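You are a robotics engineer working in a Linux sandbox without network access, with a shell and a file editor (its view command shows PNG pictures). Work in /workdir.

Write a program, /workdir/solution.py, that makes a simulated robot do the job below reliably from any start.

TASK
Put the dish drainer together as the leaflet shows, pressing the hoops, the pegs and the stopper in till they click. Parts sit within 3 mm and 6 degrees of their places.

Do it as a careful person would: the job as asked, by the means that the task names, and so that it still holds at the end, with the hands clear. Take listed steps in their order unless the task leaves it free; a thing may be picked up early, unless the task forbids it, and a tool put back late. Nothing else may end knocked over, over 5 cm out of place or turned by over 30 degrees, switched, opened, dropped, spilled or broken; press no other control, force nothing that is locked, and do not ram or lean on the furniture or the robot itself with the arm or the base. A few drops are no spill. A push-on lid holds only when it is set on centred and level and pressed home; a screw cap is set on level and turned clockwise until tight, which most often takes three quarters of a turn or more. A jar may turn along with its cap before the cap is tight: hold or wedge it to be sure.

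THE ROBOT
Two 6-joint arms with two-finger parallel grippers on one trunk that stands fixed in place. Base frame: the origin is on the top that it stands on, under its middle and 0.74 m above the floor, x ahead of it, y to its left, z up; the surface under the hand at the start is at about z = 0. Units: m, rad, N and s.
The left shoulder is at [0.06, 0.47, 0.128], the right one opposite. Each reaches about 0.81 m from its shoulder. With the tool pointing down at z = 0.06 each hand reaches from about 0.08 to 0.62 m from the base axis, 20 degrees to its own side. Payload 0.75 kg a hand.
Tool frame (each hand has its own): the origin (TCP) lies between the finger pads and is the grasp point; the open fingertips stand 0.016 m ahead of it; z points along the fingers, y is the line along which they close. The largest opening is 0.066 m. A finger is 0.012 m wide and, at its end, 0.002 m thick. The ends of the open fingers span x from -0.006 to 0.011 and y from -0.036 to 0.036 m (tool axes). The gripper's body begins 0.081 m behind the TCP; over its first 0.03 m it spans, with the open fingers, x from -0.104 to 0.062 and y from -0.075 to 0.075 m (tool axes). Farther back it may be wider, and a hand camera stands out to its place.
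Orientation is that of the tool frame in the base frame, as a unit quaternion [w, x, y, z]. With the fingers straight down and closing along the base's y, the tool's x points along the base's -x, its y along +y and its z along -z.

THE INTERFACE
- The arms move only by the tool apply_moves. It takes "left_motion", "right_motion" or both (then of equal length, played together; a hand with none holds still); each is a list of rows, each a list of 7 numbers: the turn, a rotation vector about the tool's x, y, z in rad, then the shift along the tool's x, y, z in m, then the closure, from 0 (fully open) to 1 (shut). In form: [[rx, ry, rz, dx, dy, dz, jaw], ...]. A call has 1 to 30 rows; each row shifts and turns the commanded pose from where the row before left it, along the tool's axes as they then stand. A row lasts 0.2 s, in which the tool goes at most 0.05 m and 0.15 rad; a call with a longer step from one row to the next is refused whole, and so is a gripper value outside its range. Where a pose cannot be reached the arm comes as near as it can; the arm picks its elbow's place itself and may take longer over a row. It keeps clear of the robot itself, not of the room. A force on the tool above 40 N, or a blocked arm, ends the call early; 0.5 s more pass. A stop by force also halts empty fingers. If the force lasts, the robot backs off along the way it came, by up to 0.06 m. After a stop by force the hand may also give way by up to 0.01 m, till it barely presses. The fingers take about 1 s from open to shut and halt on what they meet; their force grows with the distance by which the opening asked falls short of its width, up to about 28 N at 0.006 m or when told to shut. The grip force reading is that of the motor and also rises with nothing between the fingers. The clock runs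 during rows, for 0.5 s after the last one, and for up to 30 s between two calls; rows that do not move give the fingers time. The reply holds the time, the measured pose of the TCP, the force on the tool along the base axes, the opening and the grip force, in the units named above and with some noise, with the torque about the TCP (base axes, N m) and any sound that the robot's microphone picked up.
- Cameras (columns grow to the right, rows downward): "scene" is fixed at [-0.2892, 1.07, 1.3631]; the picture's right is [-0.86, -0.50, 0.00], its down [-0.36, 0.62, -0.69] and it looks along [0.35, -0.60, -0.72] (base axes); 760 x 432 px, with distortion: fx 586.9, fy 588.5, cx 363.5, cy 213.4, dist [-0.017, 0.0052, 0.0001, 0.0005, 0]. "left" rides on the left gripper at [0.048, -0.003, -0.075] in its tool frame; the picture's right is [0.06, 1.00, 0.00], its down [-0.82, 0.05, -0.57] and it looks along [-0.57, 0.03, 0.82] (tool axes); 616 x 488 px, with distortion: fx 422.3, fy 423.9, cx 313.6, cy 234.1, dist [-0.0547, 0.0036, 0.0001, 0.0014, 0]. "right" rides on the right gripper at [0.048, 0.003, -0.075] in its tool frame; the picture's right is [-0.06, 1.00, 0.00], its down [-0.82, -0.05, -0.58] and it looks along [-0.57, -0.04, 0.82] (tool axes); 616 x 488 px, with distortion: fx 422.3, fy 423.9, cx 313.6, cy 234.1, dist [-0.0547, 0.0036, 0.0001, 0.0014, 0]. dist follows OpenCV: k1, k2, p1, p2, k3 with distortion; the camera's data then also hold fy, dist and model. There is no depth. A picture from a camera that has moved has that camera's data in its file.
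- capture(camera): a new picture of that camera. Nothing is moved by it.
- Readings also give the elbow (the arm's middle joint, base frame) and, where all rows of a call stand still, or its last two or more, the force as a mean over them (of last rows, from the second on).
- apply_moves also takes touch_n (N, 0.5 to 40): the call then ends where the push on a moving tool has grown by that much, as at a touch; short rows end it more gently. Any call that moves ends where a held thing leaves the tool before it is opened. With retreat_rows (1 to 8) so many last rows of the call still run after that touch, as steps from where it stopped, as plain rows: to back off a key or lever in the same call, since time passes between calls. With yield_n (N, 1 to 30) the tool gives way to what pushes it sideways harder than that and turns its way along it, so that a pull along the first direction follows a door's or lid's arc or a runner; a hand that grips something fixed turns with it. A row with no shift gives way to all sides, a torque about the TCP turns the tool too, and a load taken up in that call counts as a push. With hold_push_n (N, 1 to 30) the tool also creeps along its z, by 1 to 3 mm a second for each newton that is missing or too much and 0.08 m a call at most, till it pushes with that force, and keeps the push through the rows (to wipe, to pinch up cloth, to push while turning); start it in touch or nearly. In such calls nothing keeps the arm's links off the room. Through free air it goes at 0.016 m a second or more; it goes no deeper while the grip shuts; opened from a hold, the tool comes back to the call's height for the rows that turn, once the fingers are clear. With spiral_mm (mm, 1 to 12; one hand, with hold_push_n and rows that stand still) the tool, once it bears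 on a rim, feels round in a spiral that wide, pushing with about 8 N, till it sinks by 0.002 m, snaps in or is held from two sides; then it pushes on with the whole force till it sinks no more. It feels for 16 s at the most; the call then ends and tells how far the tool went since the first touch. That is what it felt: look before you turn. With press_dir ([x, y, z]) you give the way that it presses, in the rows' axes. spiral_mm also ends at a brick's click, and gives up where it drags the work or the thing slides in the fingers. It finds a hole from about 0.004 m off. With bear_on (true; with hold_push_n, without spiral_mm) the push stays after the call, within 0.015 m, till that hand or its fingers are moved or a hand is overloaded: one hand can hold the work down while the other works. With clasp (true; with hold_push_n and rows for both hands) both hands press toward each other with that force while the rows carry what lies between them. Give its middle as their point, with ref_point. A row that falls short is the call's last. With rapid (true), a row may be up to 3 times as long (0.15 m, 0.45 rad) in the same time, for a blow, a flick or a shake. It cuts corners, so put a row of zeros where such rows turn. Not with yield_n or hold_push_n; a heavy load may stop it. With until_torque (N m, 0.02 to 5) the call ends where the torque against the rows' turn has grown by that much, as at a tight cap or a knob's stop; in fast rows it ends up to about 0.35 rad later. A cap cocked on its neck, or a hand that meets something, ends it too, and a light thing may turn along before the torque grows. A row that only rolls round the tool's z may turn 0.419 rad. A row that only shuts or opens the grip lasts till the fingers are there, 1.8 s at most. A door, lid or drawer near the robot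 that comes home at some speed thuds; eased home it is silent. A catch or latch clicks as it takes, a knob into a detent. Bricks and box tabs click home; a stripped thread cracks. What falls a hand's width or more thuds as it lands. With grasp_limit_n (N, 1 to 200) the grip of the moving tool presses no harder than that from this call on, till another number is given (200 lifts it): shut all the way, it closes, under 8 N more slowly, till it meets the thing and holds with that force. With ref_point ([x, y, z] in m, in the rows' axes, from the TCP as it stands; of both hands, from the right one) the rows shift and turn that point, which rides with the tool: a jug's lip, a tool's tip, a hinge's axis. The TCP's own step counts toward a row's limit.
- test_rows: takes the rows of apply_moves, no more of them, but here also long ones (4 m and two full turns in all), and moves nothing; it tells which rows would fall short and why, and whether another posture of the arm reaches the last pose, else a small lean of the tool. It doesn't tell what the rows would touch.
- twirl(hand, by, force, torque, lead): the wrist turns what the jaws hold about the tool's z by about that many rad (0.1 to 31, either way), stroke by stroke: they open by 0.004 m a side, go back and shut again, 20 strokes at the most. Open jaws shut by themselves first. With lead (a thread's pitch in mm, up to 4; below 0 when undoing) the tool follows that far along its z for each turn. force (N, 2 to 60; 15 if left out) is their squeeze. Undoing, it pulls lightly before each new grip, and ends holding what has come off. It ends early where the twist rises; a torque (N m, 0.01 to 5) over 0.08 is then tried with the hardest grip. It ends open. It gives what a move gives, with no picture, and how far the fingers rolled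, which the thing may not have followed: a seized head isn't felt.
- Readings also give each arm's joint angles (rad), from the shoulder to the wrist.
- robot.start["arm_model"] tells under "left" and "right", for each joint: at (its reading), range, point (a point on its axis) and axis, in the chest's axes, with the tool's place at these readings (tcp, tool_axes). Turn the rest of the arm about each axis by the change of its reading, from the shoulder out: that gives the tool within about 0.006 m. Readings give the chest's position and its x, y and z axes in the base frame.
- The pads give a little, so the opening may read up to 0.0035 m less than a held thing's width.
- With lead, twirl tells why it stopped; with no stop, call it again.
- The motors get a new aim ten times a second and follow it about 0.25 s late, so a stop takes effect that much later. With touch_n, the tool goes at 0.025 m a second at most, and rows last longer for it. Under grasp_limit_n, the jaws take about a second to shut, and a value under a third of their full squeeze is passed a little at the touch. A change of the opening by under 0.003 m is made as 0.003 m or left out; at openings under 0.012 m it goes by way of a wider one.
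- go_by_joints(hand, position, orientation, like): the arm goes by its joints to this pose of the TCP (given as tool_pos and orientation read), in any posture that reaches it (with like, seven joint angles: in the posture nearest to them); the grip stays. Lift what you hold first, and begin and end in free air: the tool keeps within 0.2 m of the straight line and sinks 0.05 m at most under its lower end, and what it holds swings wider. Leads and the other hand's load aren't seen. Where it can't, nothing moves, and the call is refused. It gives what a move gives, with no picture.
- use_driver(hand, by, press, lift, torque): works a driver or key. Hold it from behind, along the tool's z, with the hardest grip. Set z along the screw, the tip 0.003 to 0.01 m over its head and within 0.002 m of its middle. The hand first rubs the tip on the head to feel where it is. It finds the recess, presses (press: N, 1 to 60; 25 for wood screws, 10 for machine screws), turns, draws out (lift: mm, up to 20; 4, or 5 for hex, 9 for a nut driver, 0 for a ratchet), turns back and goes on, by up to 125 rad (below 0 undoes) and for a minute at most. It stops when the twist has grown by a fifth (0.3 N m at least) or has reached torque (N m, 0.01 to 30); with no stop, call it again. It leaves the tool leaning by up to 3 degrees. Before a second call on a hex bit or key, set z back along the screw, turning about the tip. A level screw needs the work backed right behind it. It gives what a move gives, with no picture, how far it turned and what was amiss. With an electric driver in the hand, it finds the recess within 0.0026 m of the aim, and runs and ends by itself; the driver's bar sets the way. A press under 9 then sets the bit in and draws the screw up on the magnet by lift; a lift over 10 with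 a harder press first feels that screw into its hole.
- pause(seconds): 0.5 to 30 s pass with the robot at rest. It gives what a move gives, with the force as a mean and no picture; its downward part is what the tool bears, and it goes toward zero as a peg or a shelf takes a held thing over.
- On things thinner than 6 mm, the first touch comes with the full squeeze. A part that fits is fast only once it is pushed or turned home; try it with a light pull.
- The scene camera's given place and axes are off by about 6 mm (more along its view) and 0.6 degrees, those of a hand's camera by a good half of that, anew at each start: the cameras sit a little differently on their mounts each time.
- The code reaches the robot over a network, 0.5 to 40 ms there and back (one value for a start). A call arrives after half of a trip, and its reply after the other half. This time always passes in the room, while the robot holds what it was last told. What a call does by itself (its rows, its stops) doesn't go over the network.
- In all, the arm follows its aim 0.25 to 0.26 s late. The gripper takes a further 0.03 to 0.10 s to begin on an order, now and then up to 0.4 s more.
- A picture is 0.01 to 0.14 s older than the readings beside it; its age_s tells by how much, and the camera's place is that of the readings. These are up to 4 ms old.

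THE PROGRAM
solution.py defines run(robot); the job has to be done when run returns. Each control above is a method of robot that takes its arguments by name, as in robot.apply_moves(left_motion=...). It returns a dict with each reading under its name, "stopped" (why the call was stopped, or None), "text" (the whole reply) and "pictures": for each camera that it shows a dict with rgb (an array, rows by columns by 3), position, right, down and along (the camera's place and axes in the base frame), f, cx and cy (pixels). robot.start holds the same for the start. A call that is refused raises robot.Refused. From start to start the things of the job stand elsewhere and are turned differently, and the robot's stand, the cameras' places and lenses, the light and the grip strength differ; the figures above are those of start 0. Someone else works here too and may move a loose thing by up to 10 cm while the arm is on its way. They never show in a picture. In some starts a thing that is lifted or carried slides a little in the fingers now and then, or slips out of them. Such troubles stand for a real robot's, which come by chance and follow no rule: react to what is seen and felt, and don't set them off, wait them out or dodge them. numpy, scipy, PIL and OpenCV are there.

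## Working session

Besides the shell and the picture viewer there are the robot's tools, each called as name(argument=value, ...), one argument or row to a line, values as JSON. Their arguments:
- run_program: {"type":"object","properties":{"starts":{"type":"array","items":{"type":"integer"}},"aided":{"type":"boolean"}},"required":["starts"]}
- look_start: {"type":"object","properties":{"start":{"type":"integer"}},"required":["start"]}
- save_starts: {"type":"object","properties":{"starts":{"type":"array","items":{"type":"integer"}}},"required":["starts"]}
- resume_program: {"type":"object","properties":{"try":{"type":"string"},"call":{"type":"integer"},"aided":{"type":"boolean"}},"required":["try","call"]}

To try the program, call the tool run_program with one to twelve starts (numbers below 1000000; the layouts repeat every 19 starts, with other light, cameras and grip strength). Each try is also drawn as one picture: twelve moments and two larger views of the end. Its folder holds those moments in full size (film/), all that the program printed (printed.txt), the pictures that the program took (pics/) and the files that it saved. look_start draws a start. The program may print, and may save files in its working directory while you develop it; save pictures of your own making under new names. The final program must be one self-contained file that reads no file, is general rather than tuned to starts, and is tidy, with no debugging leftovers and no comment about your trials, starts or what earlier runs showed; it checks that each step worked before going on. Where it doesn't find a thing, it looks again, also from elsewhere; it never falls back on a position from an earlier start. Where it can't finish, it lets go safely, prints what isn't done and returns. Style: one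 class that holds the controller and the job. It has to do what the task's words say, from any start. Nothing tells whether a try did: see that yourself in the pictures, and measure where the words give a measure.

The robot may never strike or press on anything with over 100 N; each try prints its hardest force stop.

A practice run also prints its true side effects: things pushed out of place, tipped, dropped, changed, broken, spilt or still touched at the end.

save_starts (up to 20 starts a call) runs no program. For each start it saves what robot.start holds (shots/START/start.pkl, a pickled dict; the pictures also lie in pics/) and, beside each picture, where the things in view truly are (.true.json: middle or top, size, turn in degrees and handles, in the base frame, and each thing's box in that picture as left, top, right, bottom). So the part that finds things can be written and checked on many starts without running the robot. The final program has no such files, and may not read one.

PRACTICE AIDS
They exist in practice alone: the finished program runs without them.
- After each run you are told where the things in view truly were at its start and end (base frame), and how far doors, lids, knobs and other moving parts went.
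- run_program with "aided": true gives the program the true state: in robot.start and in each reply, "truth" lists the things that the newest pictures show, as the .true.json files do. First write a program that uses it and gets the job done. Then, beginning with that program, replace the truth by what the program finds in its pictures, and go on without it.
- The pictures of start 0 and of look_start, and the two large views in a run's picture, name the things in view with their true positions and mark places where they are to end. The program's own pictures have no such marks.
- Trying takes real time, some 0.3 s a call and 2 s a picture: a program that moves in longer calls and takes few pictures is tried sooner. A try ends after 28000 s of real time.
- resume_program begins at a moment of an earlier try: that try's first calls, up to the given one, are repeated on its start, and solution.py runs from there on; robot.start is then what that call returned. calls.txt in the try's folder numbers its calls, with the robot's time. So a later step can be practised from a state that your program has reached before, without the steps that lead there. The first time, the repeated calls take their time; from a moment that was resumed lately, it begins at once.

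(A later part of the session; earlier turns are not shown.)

View /workdir/v/a.png

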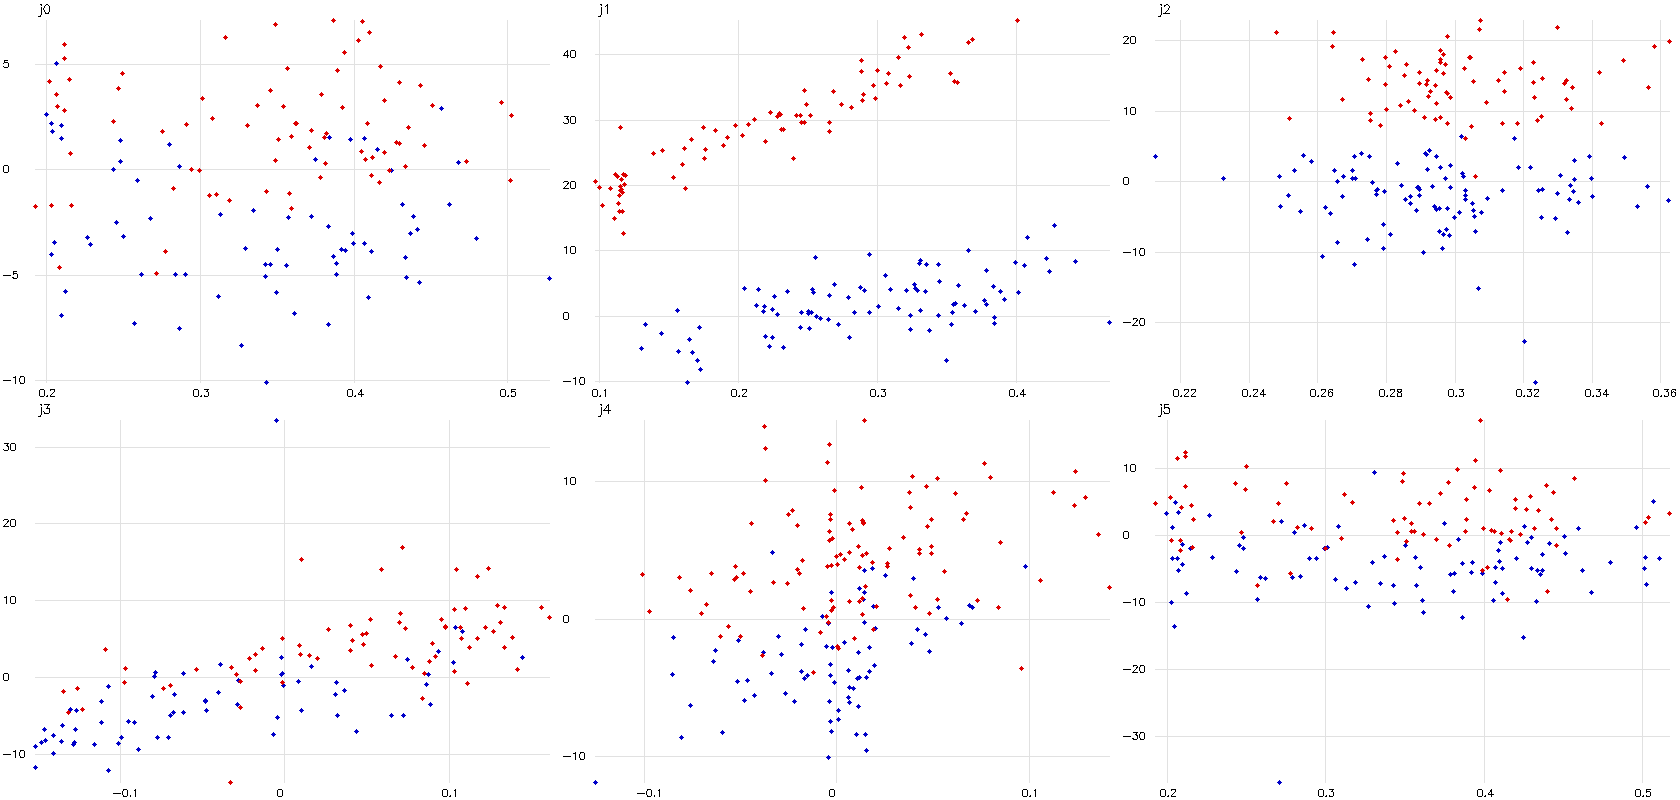

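```bash
cd /workdir && wc -l src/*.py dev/*.py && cat build.py && cat src/a_geo.py src/b_shape.py
```

```text
  231 src/a_geo.py
  170 src/b_shape.py
  132 src/c_parts.py
  130 src/c_plus.py
  222 src/d_vision.py
  326 src/f_job.py
  131 src/g_find.py
  161 src/h_hands.py
   30 dev/e1.py
   40 dev/e2.py
   22 dev/e3.py
   22 dev/e4.py
   36 dev/rec.py
 1653 total
import sys,glob
def lib(): return ''.join(open(f).read() for f in sorted(glob.glob('/workdir/src/*.py')))
if __name__=='__main__':
    s=lib()
    for f in sys.argv[1:]: s+='\n'+open(f).read()
    open('/workdir/solution.py','w').write(s)
"""Assembles the dish drainer with two arms and their hand cameras."""

import itertools
from types import SimpleNamespace as Record

import cv2
import numpy as np
from scipy.ndimage import minimum_filter1d
from scipy.optimize import approx_fprime, least_squares
from scipy.sparse.csgraph import dijkstra
from scipy.spatial.distance import cdist
from scipy.spatial.transform import Rotation

MM = 1e-3
DEG = np.pi / 180
EX, EY, EZ = np.eye(3)
DOWN = np.diag([-1.0, 1.0, -1.0])
HANDS = ("left", "right")


# ------------------------------------------------------------------ geometry
# Poses are 4 x 4 matrices. Most helpers also take stacks of them.

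def mm(*values):
    return np.array(values, float) * MM


def length(v):
    return np.linalg.norm(v, axis=-1)


def unit(v):
    return v / np.maximum(length(v), 1e-12)[..., None]


def rot(v):
    """Rotation matrix of a rotation vector."""
    return Rotation.from_rotvec(v).as_matrix()


def rotvec(R):
    return Rotation.from_matrix(R).as_rotvec()


def about(axis, angle):
    """Rotation matrix of a turn about axis 0, 1 or 2."""
    i, j = (axis + 1) % 3, (axis + 2) % 3
    R = np.zeros(np.shape(angle) + (3, 3))
    R[..., axis, axis] = 1
    R[..., i, i] = R[..., j, j] = np.cos(angle)
    R[..., j, i] = np.sin(angle)
    R[..., i, j] = -R[..., j, i]
    return R


def pose(R=np.eye(3), p=(0, 0, 0)):
    M = np.zeros(np.broadcast_shapes(np.shape(R)[:-2], np.shape(p)[:-1]) + (4, 4))
    M[..., :3, :3], M[..., :3, 3], M[..., 3, 3] = R, p, 1
    return M


def shift(p):
    return pose(p=p)


def upright(x, y, z, yaw):
    return pose(about(2, yaw), (x, y, z))


def inv(M):
    R = M[..., :3, :3].swapaxes(-1, -2)
    return pose(R, -(R @ M[..., :3, 3:])[..., 0])


def at(M, P):
    """Where a point, or a list of points, given in the frame M lies."""
    if np.ndim(P) == 1:
        return M[..., :3, :3] @ P + M[..., :3, 3]
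    return P @ M[..., :3, :3].swapaxes(-1, -2) + M[..., None, :3, 3]


def yaw_of(M):
    return np.arctan2(M[1, 0] - M[0, 1], M[0, 0] + M[1, 1])


def angle_between(a, b):
    return np.arccos(np.clip(np.sum(a * b, -1), -1, 1))


def wrap(a, period=2 * np.pi):
    return (a + period / 2) % period - period / 2


def nudge(M, d):
    """M moved by d[:3] and turned about its own origin by d[3:], both in the outer axes."""
    return pose(rot(d[..., 3:]) @ M[..., :3, :3], M[..., :3, 3] + d[..., :3])


def gap(A, B):
    """The nudge that takes B to A."""
    turn = rotvec(A[..., :3, :3] @ B[..., :3, :3].swapaxes(-1, -2))
    return np.concatenate([A[..., :3, 3] - B[..., :3, 3], turn], -1)


def turn_onto(a, b):
    """The smallest rotation that takes direction a to direction b."""
    c = np.cross(a, b)
    axis = unit(c) if length(c) > 1e-9 else unit(np.cross(a, (0.6, 0.64, 0.48)))
    return rot(axis * np.arctan2(length(c), np.dot(a, b)))


def stiffness(position, angle):
    """Information matrix of a pose with these spreads (m and rad; one value or three)."""
    return np.diag(np.r_[np.ones(3) * position, np.ones(3) * angle] ** -2.0)


def grid(centre, reach, step):
    """Points round `centre`, out to `reach` (one value for x and y, or three)."""
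    reach = np.r_[reach, reach, 0] if np.isscalar(reach) else reach
    axes = [c + np.arange(-(r // step), r // step + 0.5) * step for c, r in zip(centre, reach)]
    return np.stack(np.meshgrid(*axes), -1).reshape(-1, 3)


# ------------------------------------------------------------------ the arms

SHOULDER = {"left": shift((0.06, 0.47, 0.128)), "right": shift((0.06, -0.47, 0.128))}
UPPER_ARM, FOREARM, WRIST = np.array([0.06, 0.0, 0.3]), 0.3, 0.1997
JOINT_LOW = np.array([-2.3, -1.3, 0.42, -2.3, 0.3, -2.86])
JOINT_HIGH = np.array([2.3, 1.12, 2.7, 2.3, 2.08, 2.86])
JOINT_SWEEP = np.array([0.45, 0.45, 0.35, 0.2, 0.22, 0.1])
OPEN = 0.066

# Balls (x, y, z, radius) in the tool's frame that fill a finger of the shut hand, and its body.
FINGER_BALLS = np.array([mm(x, y, z, r) for xs, y, z, r in (
    ((-2, 2.5, 7), 1.5, 14.8, 1.8), ((-3.5, 2.5, 8), 3.4, 9, 2.7), ((-5, 2.3, 9), 5.2, 2, 3.7),
    ((-7, 1.5, 10), 7.4, -6, 5), ((-9, 1, 11), 10, -16, 6.6), ((-11, 0, 12), 13.2, -28, 8.6),
    ((-14, 0, 15), 17, -42, 11.2), ((-9, 11), 18, -59, 13)) for x in xs])
BODY_BALLS = np.vstack(
    [mm(x, y, -86, 16) for x in (-12, 12) for y in range(-62, 63, 25)]
    + [mm(52, 0, -82, 14), mm(36, 0, -94, 15), mm(-80, 9, -114, 28), mm(-80, -9, -114, 28),
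       mm(-42, 0, -115, 25), mm(0, 0, -122, 34), mm(0, 0, -160, 42)])


def read_tool(reply, hand):
    quaternion = np.roll(reply[hand + "_orientation"], -1)
    return pose(Rotation.from_quat(quaternion).as_matrix(), reply[hand + "_tool_pos"])


def chain(root, q):
    """The tool's pose, the six joint axes and a point on each; `root` is the shoulder's pose."""
    waist = root[:3, :3] @ about(2, q[..., 0])
    elbow = root[:3, 3] + waist @ about(1, q[..., 1]) @ UPPER_ARM
    fore = waist @ about(1, q[..., 1] + q[..., 2])
    wrist = elbow + FOREARM * fore[..., 2]
    bent = fore @ about(2, q[..., 3]) @ about(1, q[..., 4])
    axes = [waist[..., 2], waist[..., 1], waist[..., 1], fore[..., 2], bent[..., 1], bent[..., 2]]
    spots = [root[:3, 3] + 0 * elbow] * 2 + [elbow] + [wrist] * 3
    tool = pose(bent @ about(2, q[..., 5]), wrist + WRIST * bent[..., 2])
    return tool, np.stack(axes, -2), np.stack(spots, -2)


def tool_at(root, q):
    return chain(root, q)[0]


def jacobian(root, q, point):
    """Nudge of a frame at `point` that rides on the tool, for each joint's turn."""
    _, axes, spots = chain(root, q)
    return np.c_[np.cross(axes, point - spots), axes].T


def solve_joints(root, M):
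    """Joint angles for a tool pose; the arm is stretched toward a pose beyond its reach."""
    M = inv(root) @ M
    w = M[..., :3, 3] - WRIST * M[..., :3, 2]
    upper, crank = length(UPPER_ARM), np.arctan2(UPPER_ARM[0], UPPER_ARM[2])
    cosine = (length(w) ** 2 - upper ** 2 - FOREARM ** 2) / (2 * upper * FOREARM)
    bend = np.arccos(np.clip(cosine, -1, 1))
    waist = np.arctan2(w[..., 1], w[..., 0])
    lean = (np.arctan2(length(w[..., :2]), w[..., 2]) - crank
            - np.arctan2(FOREARM * np.sin(bend), upper + FOREARM * np.cos(bend)))
    W = about(1, -lean - bend - crank) @ about(2, -waist) @ M[..., :3, :3]
    return np.stack([waist, lean, bend + crank, np.arctan2(W[..., 1, 2], W[..., 0, 2]),
                     np.arccos(np.clip(W[..., 2, 2], -1, 1)),
                     np.arctan2(W[..., 2, 1], -W[..., 2, 0])], -1)


def joint_room(q):
    """How far the joints are from their limits; below zero they are beyond."""
    return np.minimum(q - JOINT_LOW, JOINT_HIGH - q).min(-1)


def joint_distance(a, b):
    """Roughly how far the hand travels between two postures."""
    return length((a - b) * JOINT_SWEEP)


def placed(M, balls):
    """Balls given in the frame M."""
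    P = at(M, balls[..., :3])
    return np.concatenate([P, np.broadcast_to(balls[..., 3:], P.shape[:-1] + (1,))], -1)


def hand_balls(opening):
    sides = np.repeat((0.5, -0.5, 0), (len(FINGER_BALLS), len(FINGER_BALLS), len(BODY_BALLS)))
    return (np.vstack([FINGER_BALLS, FINGER_BALLS * (1, -1, 1, 1), BODY_BALLS])
            + np.multiply.outer(opening, np.outer(sides, (0, 1, 0, 0))))


def link_balls(root, q):
    """Balls that fill the forearm, from the wrist back, and the upper arm."""
    spots = chain(root, q)[2]
    shoulder, elbow, wrist = (spots[..., k:k + 1, :] for k in (1, 2, 3))
    t = np.linspace(0, 1, 8)[:, None]
    P = np.concatenate([wrist + t * (elbow - wrist), elbow + t[1:5] * (shoulder - elbow)], -2)
    radius = mm(42, 36, 34, 34, 36, 36, 38, 48, 45, 42, 42, 42)[:, None]
    return np.concatenate([P, np.broadcast_to(radius, P.shape[:-1] + (1,))], -1)


def ball_gaps(A, B):
    """For each ball of A, the gap to the nearest ball of B."""
    flat = A.reshape(-1, 4)
    return ((cdist(flat[:, :3], B[:, :3]) - B[:, 3]).min(1) - flat[:, 3]).reshape(A.shape[:-1])


def cheapest_way(cost):
    """The nodes on the cheapest way from node 0 to node 1."""
    before, way = dijkstra(cost, indices=1, return_predecessors=True)[1], [0]
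    while way[-1] != 1:
        way.append(int(before[way[-1]]))
    return way


# ------------------------------------------------------------------ shapes
# A shape is a set of edge points, which the cameras look for, and of solids (boxes and
# cylinders), which hide edges and which the hands keep clear of.

GREY, WHITE, RED, TEAL, ORANGE = range(5)
TINTS = np.array([[0.3, 0.45, 0.25], [-0.3, 0.2, 1.1], [1.0, -1.0, 0.0],
                  [-1.3, 0.6, 0.7], [1.1, -0.7, -0.4]], np.float32)


def points(P, tangent, face, other_face, inside, tint, radius=0.0):
    """Edge points between two faces; `inside` is 1 where the thing is brighter in the tint
    than what lies around it and -1 where it is darker. With a second face the edge counts
    only as an outline; with a radius the points lie on the axis of a round bar."""
    rows = np.zeros((len(P), 15))
    rows[:, :3], rows[:, 3:6], rows[:, 6:9], rows[:, 9:12] = P, tangent, face, other_face
    rows[:, 12:] = inside, tint, radius
    return [("edge", rows)]


def between(a, b, n):
    return a + np.outer((np.arange(n) + 0.5) / max(n, 1), b - a)


def box(lo, hi):
    return [("solid", (shift((lo + hi) / 2), np.abs(hi - lo) / 2, False))]


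def tube(a, b, radius):
    half = np.array([radius, radius, length(b - a) / 2])
    return [("solid", (pose(turn_onto(EZ, unit(b - a)), (a + b) / 2), half, True))]


def ring(centre, radius, n, inside, tint, face=0 * EZ):
    a = (np.arange(n) + 0.5) * 2 * np.pi / n
    out = np.c_[np.cos(a), np.sin(a), 0 * a]
    return points(centre + radius * out, np.cross(EZ, out), out, face, inside, tint)


def bar(a, b, radius, n, inside, tint):
    """A round bar with its two outlines."""
    P, along = between(a, b, n), unit(b - a)
    return (points(P, along, 0, 0, inside, tint, radius)
            + points(P, -along, 0, 0, inside, tint, radius) + tube(a, b, radius))


def frame(centre, half, n, inside, tint, face=0 * EZ, cut=1 * MM):
    """A level rectangle, less `cut` at the corners; n points along x and along y."""
    items = []
    for k, side in itertools.product((0, 1), (1, -1)):
        out, along = side * np.eye(3)[k], np.eye(3)[1 - k]
        middle, reach = centre + out * half[k], along * (half[1 - k] - cut)
        items += points(between(middle - reach, middle + reach, n[1 - k]), along, out, face,
                        inside, tint)
    return items


def outline(lo, hi, n, inside, tint, bevel=0.0):
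    """The twelve edges of a box; n points along x, y and z."""
    items, centre, half, E = [], (lo + hi) / 2, (hi - lo) / 2, np.eye(3)
    for k, s, t in itertools.product(range(3), (1, -1), (1, -1)):
        i, j = (k + 1) % 3, (k + 2) % 3
        middle = centre + s * E[i] * (half[i] - bevel) + t * E[j] * (half[j] - bevel)
        reach = E[k] * (half[k] - 2 * bevel)
        items += points(between(middle - reach, middle + reach, n[k]), E[k], s * E[i], t * E[j],
                        inside, tint)
    return items


def walls(centre, half, height, thick):
    """The four walls of an open box that stands on `centre`."""
    items = []
    for k, side in itertools.product((0, 1), (1, -1)):
        lo, hi = np.r_[-half, 0.0], np.r_[half, height]
        lo[k], hi[k] = side * half[k], side * (half[k] - thick)
        items += box(centre + lo, centre + hi)
    return items


def shape(items, plain=False):
    """A plain shape is of one colour, so that its edges do not show against itself."""
    solids = [item for kind, item in items if kind == "solid"]
    edges = [item for kind, item in items if kind == "edge"]
    return Record(edges=np.vstack([np.zeros((0, 15))] + edges), plain=plain,
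                  poses=np.array([s[0] for s in solids]).reshape(-1, 4, 4),
                  half=np.array([s[1] for s in solids]).reshape(-1, 3),
                  round=np.array([s[2] for s in solids], bool))


def gather(things, balls=np.zeros((0, 4))):
    """The solids of (shape, pose) pairs, and some balls, as one obstacle."""
    things = list(things) + [(shape([]), np.eye(4))]
    return Record(poses=np.concatenate([M @ s.poses for s, M in things]),
                  half=np.concatenate([s.half for s, _ in things]),
                  round=np.concatenate([s.round for s, _ in things]), balls=balls)


def in_solids(solids, P):
    """The points in each solid's own frame: solids by points by 3."""
    return (P[None] - solids.poses[:, None, :3, 3]) @ solids.poses[:, :3, :3]


def solid_gaps(solids, balls, most=0.05):
    """For each ball, the gap to the nearest solid, or `most` if it is wider."""
    flat = balls.reshape(-1, 4)
    gaps = np.full(len(flat), most)
    near = cdist(solids.poses[:, :3, 3], flat[:, :3]) - flat[:, 3]
    s, b = np.nonzero(near < length(solids.half)[:, None] + most)
    L = np.abs(np.einsum("ni,nij->nj", flat[b, :3] - solids.poses[s, :3, 3],
                         solids.poses[s, :3, :3]))
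    k = solids.round[s]
    L[k, 0] = np.hypot(L[k, 0], L[k, 1])
    L -= solids.half[s]
    L[k, 1] = -1
    np.minimum.at(gaps, b, length(np.maximum(L, 0)) + np.minimum(L.max(1), 0) - flat[b, 3])
    return gaps.reshape(balls.shape[:-1])


def hidden(solids, eye, P, grow):
    """Which of the points the solids, grown by `grow`, hide from the eye."""
    if not len(solids.half) or not len(P):
        return np.zeros(len(P), bool)
    o = in_solids(solids, eye[None])
    d = (P - eye)[None] @ solids.poses[:, :3, :3]
    d[np.abs(d) < 1e-9] = 1e-9
    half = np.maximum(solids.half + grow, 1e-5)[:, None]
    t0, t1 = (-half - o) / d, (half - o) / d
    near, far = np.minimum(t0, t1).max(2), np.maximum(t0, t1).min(2)
    k = solids.round
    a, b = np.sum(d[k, :, :2] ** 2, 2), np.sum(d[k, :, :2] * o[k, :, :2], 2)
    root = np.sqrt(np.maximum(b * b - a * (np.sum(o[k, :, :2] ** 2, 2) - half[k, :, 0] ** 2), 0))
    near[k], far[k] = np.maximum(near[k], (-b - root) / a), np.minimum(far[k], (-b + root) / a)
    return ((near < far) & (near < 1) & (far > 0)).any(0)


def behind_balls(balls, eye, P):
    """Which of the points the balls hide from the eye."""
    far, centre = length(P - eye), balls[:, :3] - eye
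    along = unit(P - eye) @ centre.T
    inside = np.sum(centre ** 2, 1) - along ** 2 < balls[:, 3] ** 2
    return (inside & (along > 0) & (along < far[:, None] + balls[:, 3])).any(1)


def edges_from(form, eye):
    """Edge points and outward directions for an eye in the shape's frame, and which count."""
    E = form.edges
    P, out = E[:, :3].copy(), E[:, 6:9] + E[:, 9:12]
    w = eye - P
    counts = np.sum(w * E[:, 6:9], 1) * np.sum(w * E[:, 9:12], 1) <= 0
    k = E[:, 14] > 0
    along, radius = E[k, 3:6], E[k, 14:]
    w = w[k] - np.sum(w[k] * along, 1, keepdims=True) * along
    ratio = np.minimum(radius / np.maximum(length(w), 1e-9)[:, None], 0.99)
    out[k] = ratio * unit(w) + np.sqrt(1 - ratio ** 2) * np.cross(along, unit(w))
    P[k] += radius * out[k]
    return P, out, counts


def visible_edges(form, eye, among=None):
    """Numbers, places and outward directions of the edge points that show from the eye."""
    P, out, counts = edges_from(form, eye)
    k = np.flatnonzero(counts if among is None else counts & among(P))
    if form.plain:
        ray = unit(P[k] - eye)
        aside = unit(out[k] - np.sum(out[k] * ray, 1, keepdims=True) * ray)
        k = k[~hidden(form, eye, P[k] + 1.2 * MM * aside + 0.2 * ray, 0.0)]
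    else:
        k = k[~hidden(form, eye, P[k], -0.5 * MM)]
    return k, P[k], out[k]
```

```bash
cd /workdir && cat src/c_parts.py src/c_plus.py
```

```text
# ------------------------------------------------------------------ the kit
# The base's frame: x along its rails toward the pockets, y toward the pegs, z up; its origin
# lies BASE_LEVEL over the table. A part's frame lies in its middle, with z up when it is seated.

BASE_LEVEL = 2 * MM
PEG_SOCKETS = [mm(-145 + 66 * i, 85, 31.7) for i in range(4)]
HOOP_SOCKETS = [mm(-150 + 35 * i, -50, 30.7) for i in range(7)]
DRAIN = mm(135, 93, 13.3)
POCKETS = [mm(133.3, 13, 5), mm(133.3, -77.2, 5)]
POCKET_TOP = 36 * MM
BASE_HALF = mm(180, 130)


def socket(top, foot, radius, bore, n):
    return (tube(np.r_[top[:2], foot], top - mm(0, 0, 2), radius)
            + ring(top, radius, n + 4, 1, GREY) + ring(top - mm(0, 0, 1.3), bore, n, -1, GREY))


def base_shape():
    items = []
    for first, last, y in ((-167.1, 75.1, 85), (-165, 75, 0), (-165, 75, -100)):
        centre, half = mm((first + last) / 2, y, 0), mm((last - first) / 2, 7.45)
        items += box(centre - np.r_[half, 0], centre + np.r_[half, 16.8 * MM])
        items += frame(centre + mm(0, 0, 16.8), half, (28, 2), -1, GREY, EZ)
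        items += frame(centre + mm(0, 0, 5.2), half, (28, 2), -1, GREY, -EZ)
    for top in PEG_SOCKETS:
        items += socket(top, 16 * MM, 7.3 * MM, 4.12 * MM, 12)
    for top, side in itertools.product(HOOP_SOCKETS, (50, -50)):
        items += socket(top + mm(0, side, 0), 16 * MM, 6.9 * MM, 3.07 * MM, 10)
    items += socket(DRAIN, 0, 14.5 * MM, 9.03 * MM, 20)
    for floor in POCKETS:
        items += walls(floor, mm(30.9, 39.5), POCKET_TOP - floor[2], 2 * MM)
        items += frame(floor + mm(0, 0, 31), mm(30.9, 39.5), (8, 10), -1, GREY, EZ)
        items += frame(floor + mm(0, 0, 0.2), mm(30.9, 39.5), (8, 10), -1, GREY, -EZ)
        items += frame(floor + mm(0, 0, 0.2), mm(28.9, 37.5), (8, 10), 1, GREY)
    items += frame(mm(0, 0, 22), mm(177.4, 127.3), (24, 18), -1, GREY, cut=20 * MM)
    items += walls(mm(0, 0, 0), BASE_HALF, 21.5 * MM, 2.2 * MM)
    return shape(items + box(np.r_[-BASE_HALF, 0], np.r_[BASE_HALF, 4.5 * MM]))


def drum(low, high, radius, n, m, inside, tint):
    """An upright cylinder with n points on each side and m round each end."""
    low, high = mm(0, 0, low), mm(0, 0, high)
    return (bar(low + mm(0, 0, 0.3), high - mm(0, 0, 0.3), radius * MM, n, inside, tint)
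            + ring(low, radius * MM, m, inside, tint, -EZ)
            + ring(high, radius * MM, m, inside, tint, EZ))


def block(lo, hi, n, inside, tint, bevel=0.0):
    return box(lo, hi) + outline(lo, hi, n, inside, tint, bevel)


def peg_shape():
    return shape(drum(-38, 49.5, 6.55, 18, 12, 1, WHITE) + drum(49.5, 52.5, 4.7, 0, 8, 1, WHITE)
                 + drum(-52.5, -38, 3.9, 3, 8, 1, WHITE), plain=True)


def hoop_shape(height, tint):
    top, turn = height / 2 - 6, np.linspace(0, np.pi / 2, 5)
    items = block(mm(-6, -27.2, top - 6), mm(6, 27.2, top + 6), (3, 10, 3), 1, tint, 0.45 * MM)
    for side in (1, -1):
        corner = mm(0, 36, top - 14) + 14 * MM * np.c_[0 * turn, np.cos(turn), np.sin(turn)]
        wire = np.vstack([mm(0, 50, -height / 2), corner, mm(0, 27.2, top)]) * (1, side, 1)
        for a, b in zip(wire, wire[1:]):
            items += bar(a, b, 2.68 * MM, int(length(b - a) / 0.005), -1, GREY)
    return shape(items, plain=True)


def holder_shape():
    half, rim = mm(27, 36), mm(0, 0, 47.5)
    items = walls(-rim, half, 95 * MM, 3 * MM) + box(mm(-27, -36, -47.5), mm(27, 36, -44.5))
    items += outline(np.r_[-half, 0] - rim, np.r_[half, 0] + rim, (8, 10, 12), 0, WHITE, 0.55 * MM)
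    items += frame(rim, half - 3 * MM, (8, 10), -1, GREY, cut=3 * MM)
    for x, y in itertools.product((22, -22), (5.15, -5.15)):
        items += box(mm(x - 2, y - 2.85, -44.5), mm(x + 2, y + 2.85, 47.5))
        items += frame(rim + mm(x, y, 0), mm(2, 2.85), (1, 2), 1, GREY)
    return shape(items)


def divider_shape():
    return shape(block(mm(-23.3, -1.6, -57), mm(23.3, 1.6, 33.2), (8, 1, 16), 1, TEAL, 0.1 * MM)
                 + block(mm(-14.5, -4, 35), mm(14.5, 4, 57), (8, 2, 6), 1, TEAL, 0.4 * MM),
                 plain=True)


def stopper_shape():
    return shape(drum(-15.5, -6.8, 8.75, 3, 16, 1, RED) + drum(-6.8, -3.6, 13.7, 1, 28, 1, RED)
                 + drum(-3.6, 17, 6.85, 6, 16, 1, RED), plain=True)


def board_shape(half, collars, radius, height, more=()):
    items = block(np.r_[-half, 0], np.r_[half, BOARD_TOP], (24, 18, 0), -1, WHITE)
    for x, y in collars:
        items += tube(mm(x, y, 9), mm(x, y, height), radius * MM)
        items += ring(mm(x, y, height), radius * MM, 6, 1, GREY)
    return shape(items + list(more))


def leaflet_shape():
    """The leaning leaflet with the space behind it; its frame lies at the middle of its foot."""
    lean, items = pose(about(1, 28.8 * DEG), mm(0, 0, 3)), []
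    corners = at(lean, mm(0, -210, 0, 0, 210, 0, 0, 210, 300, 0, -210, 300).reshape(-1, 3))
    for a, b in zip(corners, np.roll(corners, -1, 0)):
        items += points(between(a, b, 30), unit(b - a), np.cross(unit(b - a), lean[:3, 0]), 0, 0, WHITE)
    return shape(items + [("solid", (lean @ shift(mm(40, 0, 150)), mm(40, 210, 150), False))]
                 + box(mm(165, -900, 0), mm(400, 900, 900)))


BOARD_TOP = 8.7 * MM
BASE = base_shape()
LEAFLET = leaflet_shape()
TRAY = board_shape(mm(150, 115), [(x, 88) for x in range(-110, 56, 55)], 10, 21,
                   box(mm(-107, -55, 9), mm(-93, -15, 24)) + box(mm(-37, -55, 9), mm(-23, -15, 24)))
RACK = board_shape(mm(160, 85), itertools.product(range(-135, 136, 45), (50, -50)), 8, 31)
STAND = shape(box(mm(-300, -900, -100), mm(900, 900, 0)) + tube(mm(0, 0, 0), mm(0, 0, 900), 50 * MM)
              + tube(mm(60, 470, 0), mm(60, 470, 25), 120 * MM)
              + tube(mm(60, 470, 0), mm(60, 470, 160), 70 * MM)
              + tube(mm(60, -470, 0), mm(60, -470, 25), 120 * MM)
              + tube(mm(60, -470, 0), mm(60, -470, 160), 70 * MM))
UNSEEN = shape(box(mm(120, -550, 0), mm(700, 550, 135)) + box(mm(520, -350, 0), mm(800, 350, 300)))


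def unseen_beside(base):
    """The space round the base that may be taken up before it has been looked at."""
    corners = at(base, np.array([(x, y, 0) for x in (-1, 1) for y in (-1, 1)]) * np.r_[BASE_HALF, 0])
    (_, right, _), (far, left, _) = corners.min(0), corners.max(0) + 0.015
    return shape(box(np.array([0.12, left, 0]), mm(700, 550, 135))
                 + box(mm(120, -550, 0), np.array([0.7, right - 0.015, 0.125]))
                 + box(np.array([far, -0.35, 0]), mm(800, 350, 135))
                 + box(np.array([far + 0.06, -0.35, 0]), mm(800, 350, 300)))


# ------------------------------------------------------------------ grips and seats

JAW_ROOM = 10 * MM
STAND_OFF = 0.055


def grips(width, spots, closing, approach, tilts, depths=(0,), cost=0.0, setting=0.0):
    """Ways to hold a part, in its frame: the pads close on a spot that lies `depth` (mm) ahead
    of the grasp point, with the approach tilted about the closing line. `setting` is what it
    costs more to seat the part by that grip."""
    found = []
    for spot, tilt, depth, side in itertools.product(spots, tilts, depths, (1, -1)):
        y, z = side * closing, rot(closing * tilt * DEG) @ approach
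        tool = pose(np.c_[np.cross(y, z), y, z], mm(*spot) - z * depth * MM) @ shift(mm(-1.5, 0, 0))
        found.append((tool, width * MM, cost + 0.03 * abs(depth), setting))
    return found


def fill(form, radius):
    """Balls that fill a shape's solids."""
    balls = []
    for M, half in zip(form.poses, form.half):
        axes = [np.linspace(radius - h, h - radius, int(h / radius + 1.4)) if h > radius else [0]
                for h in half]
        balls += [np.r_[at(M, np.array(p)), radius] for p in itertools.product(*axes)]
    return np.array(balls)


def part_kind(name, form, balls, symmetry, feet, ways):
    """`feet` are the points that enter the seat first."""
    tools, widths, costs, setting = (np.array(column) for column in zip(*ways))
    reaching = tools[:, None] @ shift(np.outer((0, -0.01, -0.025), EZ))
    hands = placed(reaching, hand_balls(widths + 5 * MM)[:, None])
    free = solid_gaps(form, hands).min((1, 2)) > 0.5 * MM
    return Record(name=name, form=form, balls=balls, feet=mm(*feet).reshape(-1, 3),
                  turns=pose(about(2, np.arange(symmetry) * 2 * np.pi / symmetry)),
                  tools=tools[free], widths=widths[free], costs=costs[free], setting=setting[free],
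                  openings=np.minimum(widths[free] + JAW_ROOM, OPEN), passes={})


def peg_kind():
    form, tilts = peg_shape(), (0, 15, 30, 45, 60, 75, 90, 110, 135)
    return part_kind("peg", form, fill(form, 6.6 * MM), 18, (0, 0, -52.5),
                     grips(13, [(0, 0, 40)], EY, -EZ, tilts)
                     + grips(13, [(0, 0, 15), (0, 0, -10)], EY, -EZ, tilts[2:], (0,), 0.05, 0.1)
                     + grips(13, [(0, 0, -28)], EY, -EZ, (60, 90, 120, 150), (0,), 0.1, np.inf)
                     + grips(13, [(0, 0, z) for z in (38, 10, -22)], EY, -EZ, range(45, 136, 15),
                             (10.5,), 0, 0.2))


def hoop_kind(name, height, tint):
    form, top, tilts = hoop_shape(height, tint), height / 2 - 6, range(-75, 76, 15)
    return part_kind(name, form, fill(form, 5 * MM), 2, (0, 50, -height / 2, 0, -50, -height / 2),
                     grips(12, [(0, 0, top)], EX, -EZ, tilts, (2, 9))
                     + grips(12, [(0, 19, top)], EX, -EZ, range(-90, 46, 15), (2,), 0.15, np.inf)
                     + grips(12, [(0, -19, top)], EX, -EZ, range(-45, 91, 15), (2,), 0.15, np.inf)
                     + grips(5.4, [(0, 50, 0)], EX, -EY, range(-30, 61, 30), (3,), 0.6, np.inf)
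                     + grips(12, [(0, y, top) for y in (0, 18, -18)], EZ, EX, range(-45, 46, 15),
                             (11,), 0.1, np.inf))


def holder_kind():
    feet = [c for x in (27, -27) for y in (36, -36) for c in (x, y, -47.5)]
    solid = shape(box(mm(-27, -36, -47.5), mm(27, 36, 47.5)))
    return part_kind("holder", holder_shape(), fill(solid, 11 * MM), 2, feet,
                     grips(54, [(0, 0, 28)], EX, -EZ, range(-75, 76, 15))
                     + grips(54, [(0, 20, 28), (0, 20, 0), (0, 20, -28)], EX, -EY,
                             range(-45, 76, 15), (0,), 0.15, 0.1)
                     + grips(3, [(0, 34.5, 38)], EY, -EZ, range(-45, 46, 15), (0, 6), 0.5, 0.2))


def divider_kind():
    form = divider_shape()
    return part_kind("divider", form, fill(form, 5 * MM), 2, (23.3, 0, -57, -23.3, 0, -57),
                     grips(8, [(0, 0, 47)], EY, -EZ, range(-75, 76, 15), (5,))
                     + grips(3.2, [(12, 0, z) for z in (12, -15, -42)], EY, -EX, range(-45, 46, 15),
                             (2,), 0.2, np.inf)
                     + grips(29, [(0, 0, 46)], EX, EY, range(-45, 46, 15), (12.5,), 0.1, np.inf))


def stopper_kind():
    return part_kind("stopper", stopper_shape(), mm(0, 0, -6, 15, 0, 0, 10, 10).reshape(-1, 4), 18,
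                     (0, 0, -17),
                     grips(13.7, [(0, 0, 9)], EY, -EZ, range(0, 126, 15), (0, 4, 7, 10))
                     + grips(27.5, [(0, 0, -5)], EY, -EZ, range(0, 181, 15), (5, 10), 0.1, np.inf)
                     + grips(27.5, [(0, 0, -9)], EY, -EZ, range(60, 121, 15), (5, 10), 0.15, np.inf)
                     + grips(34, [(0, 0, 0)], EZ, EX, (0,), (9, 12), 0.3, np.inf))


PEG, HOLDER, DIVIDER, STOPPER = peg_kind(), holder_kind(), divider_kind(), stopper_kind()
LOW_HOOP, TALL_HOOP = hoop_kind("low hoop", 82, ORANGE), hoop_kind("tall hoop", 122, TEAL)

# Where parts wait on the tray and on the rack.
STANDS = {"tray": [(PEG, upright(*mm(x, 88, 61.5), 0)) for x in range(-110, 56, 55)]
          + [(DIVIDER, upright(*mm(x, -35, 66), 90 * DEG)) for x in (-100, -30)],
          "rack": [(kind, upright(*mm(x, 0, z), 0)) for x in range(-135, 136, 45)
                   for kind, z in ((LOW_HOOP, 50), (TALL_HOOP, 70))]}


def leaflet_steps():
    """The seats in the leaflet's order. A seat has a mouth, where the part's feet enter, and a
    depth by which they sink; a divider's seat lies in the frame of the holder that takes it."""
    def seat(kind, mouth, depth, clicks=True, host=None):
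        return Record(kind=kind, depth=depth * MM, clicks=clicks, host=host, part=None, done=False,
                      place=shift(mouth - EZ * (kind.feet[0, 2] + depth * MM)))

    holders = [seat(HOLDER, floor + mm(0, 0, 31), 31, False) for floor in POCKETS]
    return ([[seat(STOPPER, DRAIN, 10)], [seat(PEG, top, 14) for top in PEG_SOCKETS],
             [seat(LOW_HOOP, top, 14) for top in HOOP_SOCKETS[3:]],
             [seat(TALL_HOOP, top, 14) for top in HOOP_SOCKETS[:3]], holders,
             [seat(DIVIDER, mm(0, 0, 47.5), 92, False, holder) for holder in holders]])


def passing_costs(kind, tool, width):
    """For each turn of a part and each grip, what it costs the other hand to take the part that
    way from a hand at `tool`."""
    key = tool.round(4).tobytes()
    if key not in kind.passes:
        takers = kind.turns[:, None] @ kind.tools
        costs = np.full(takers.shape[:2], np.inf)
        t, g = np.nonzero(takers[..., :3, 2] @ tool[:3, 2] < np.cos(62 * DEG))
        giver = placed(tool, hand_balls(width + JAW_ROOM / 2))
        gaps = ball_gaps(placed(takers[t, g], hand_balls(kind.openings[g])), giver)
        fingers, body = np.split(gaps, [2 * len(FINGER_BALLS)], 1)
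        gaps = np.minimum(fingers.min(1), body.min(1) - 6 * MM)
        costs[t, g] = np.where(gaps > 1.5 * MM, 1 + 0.8 * np.exp(-gaps / 0.006), np.inf)
        kind.passes[key] = costs + kind.costs
    return kind.passes[key]
```

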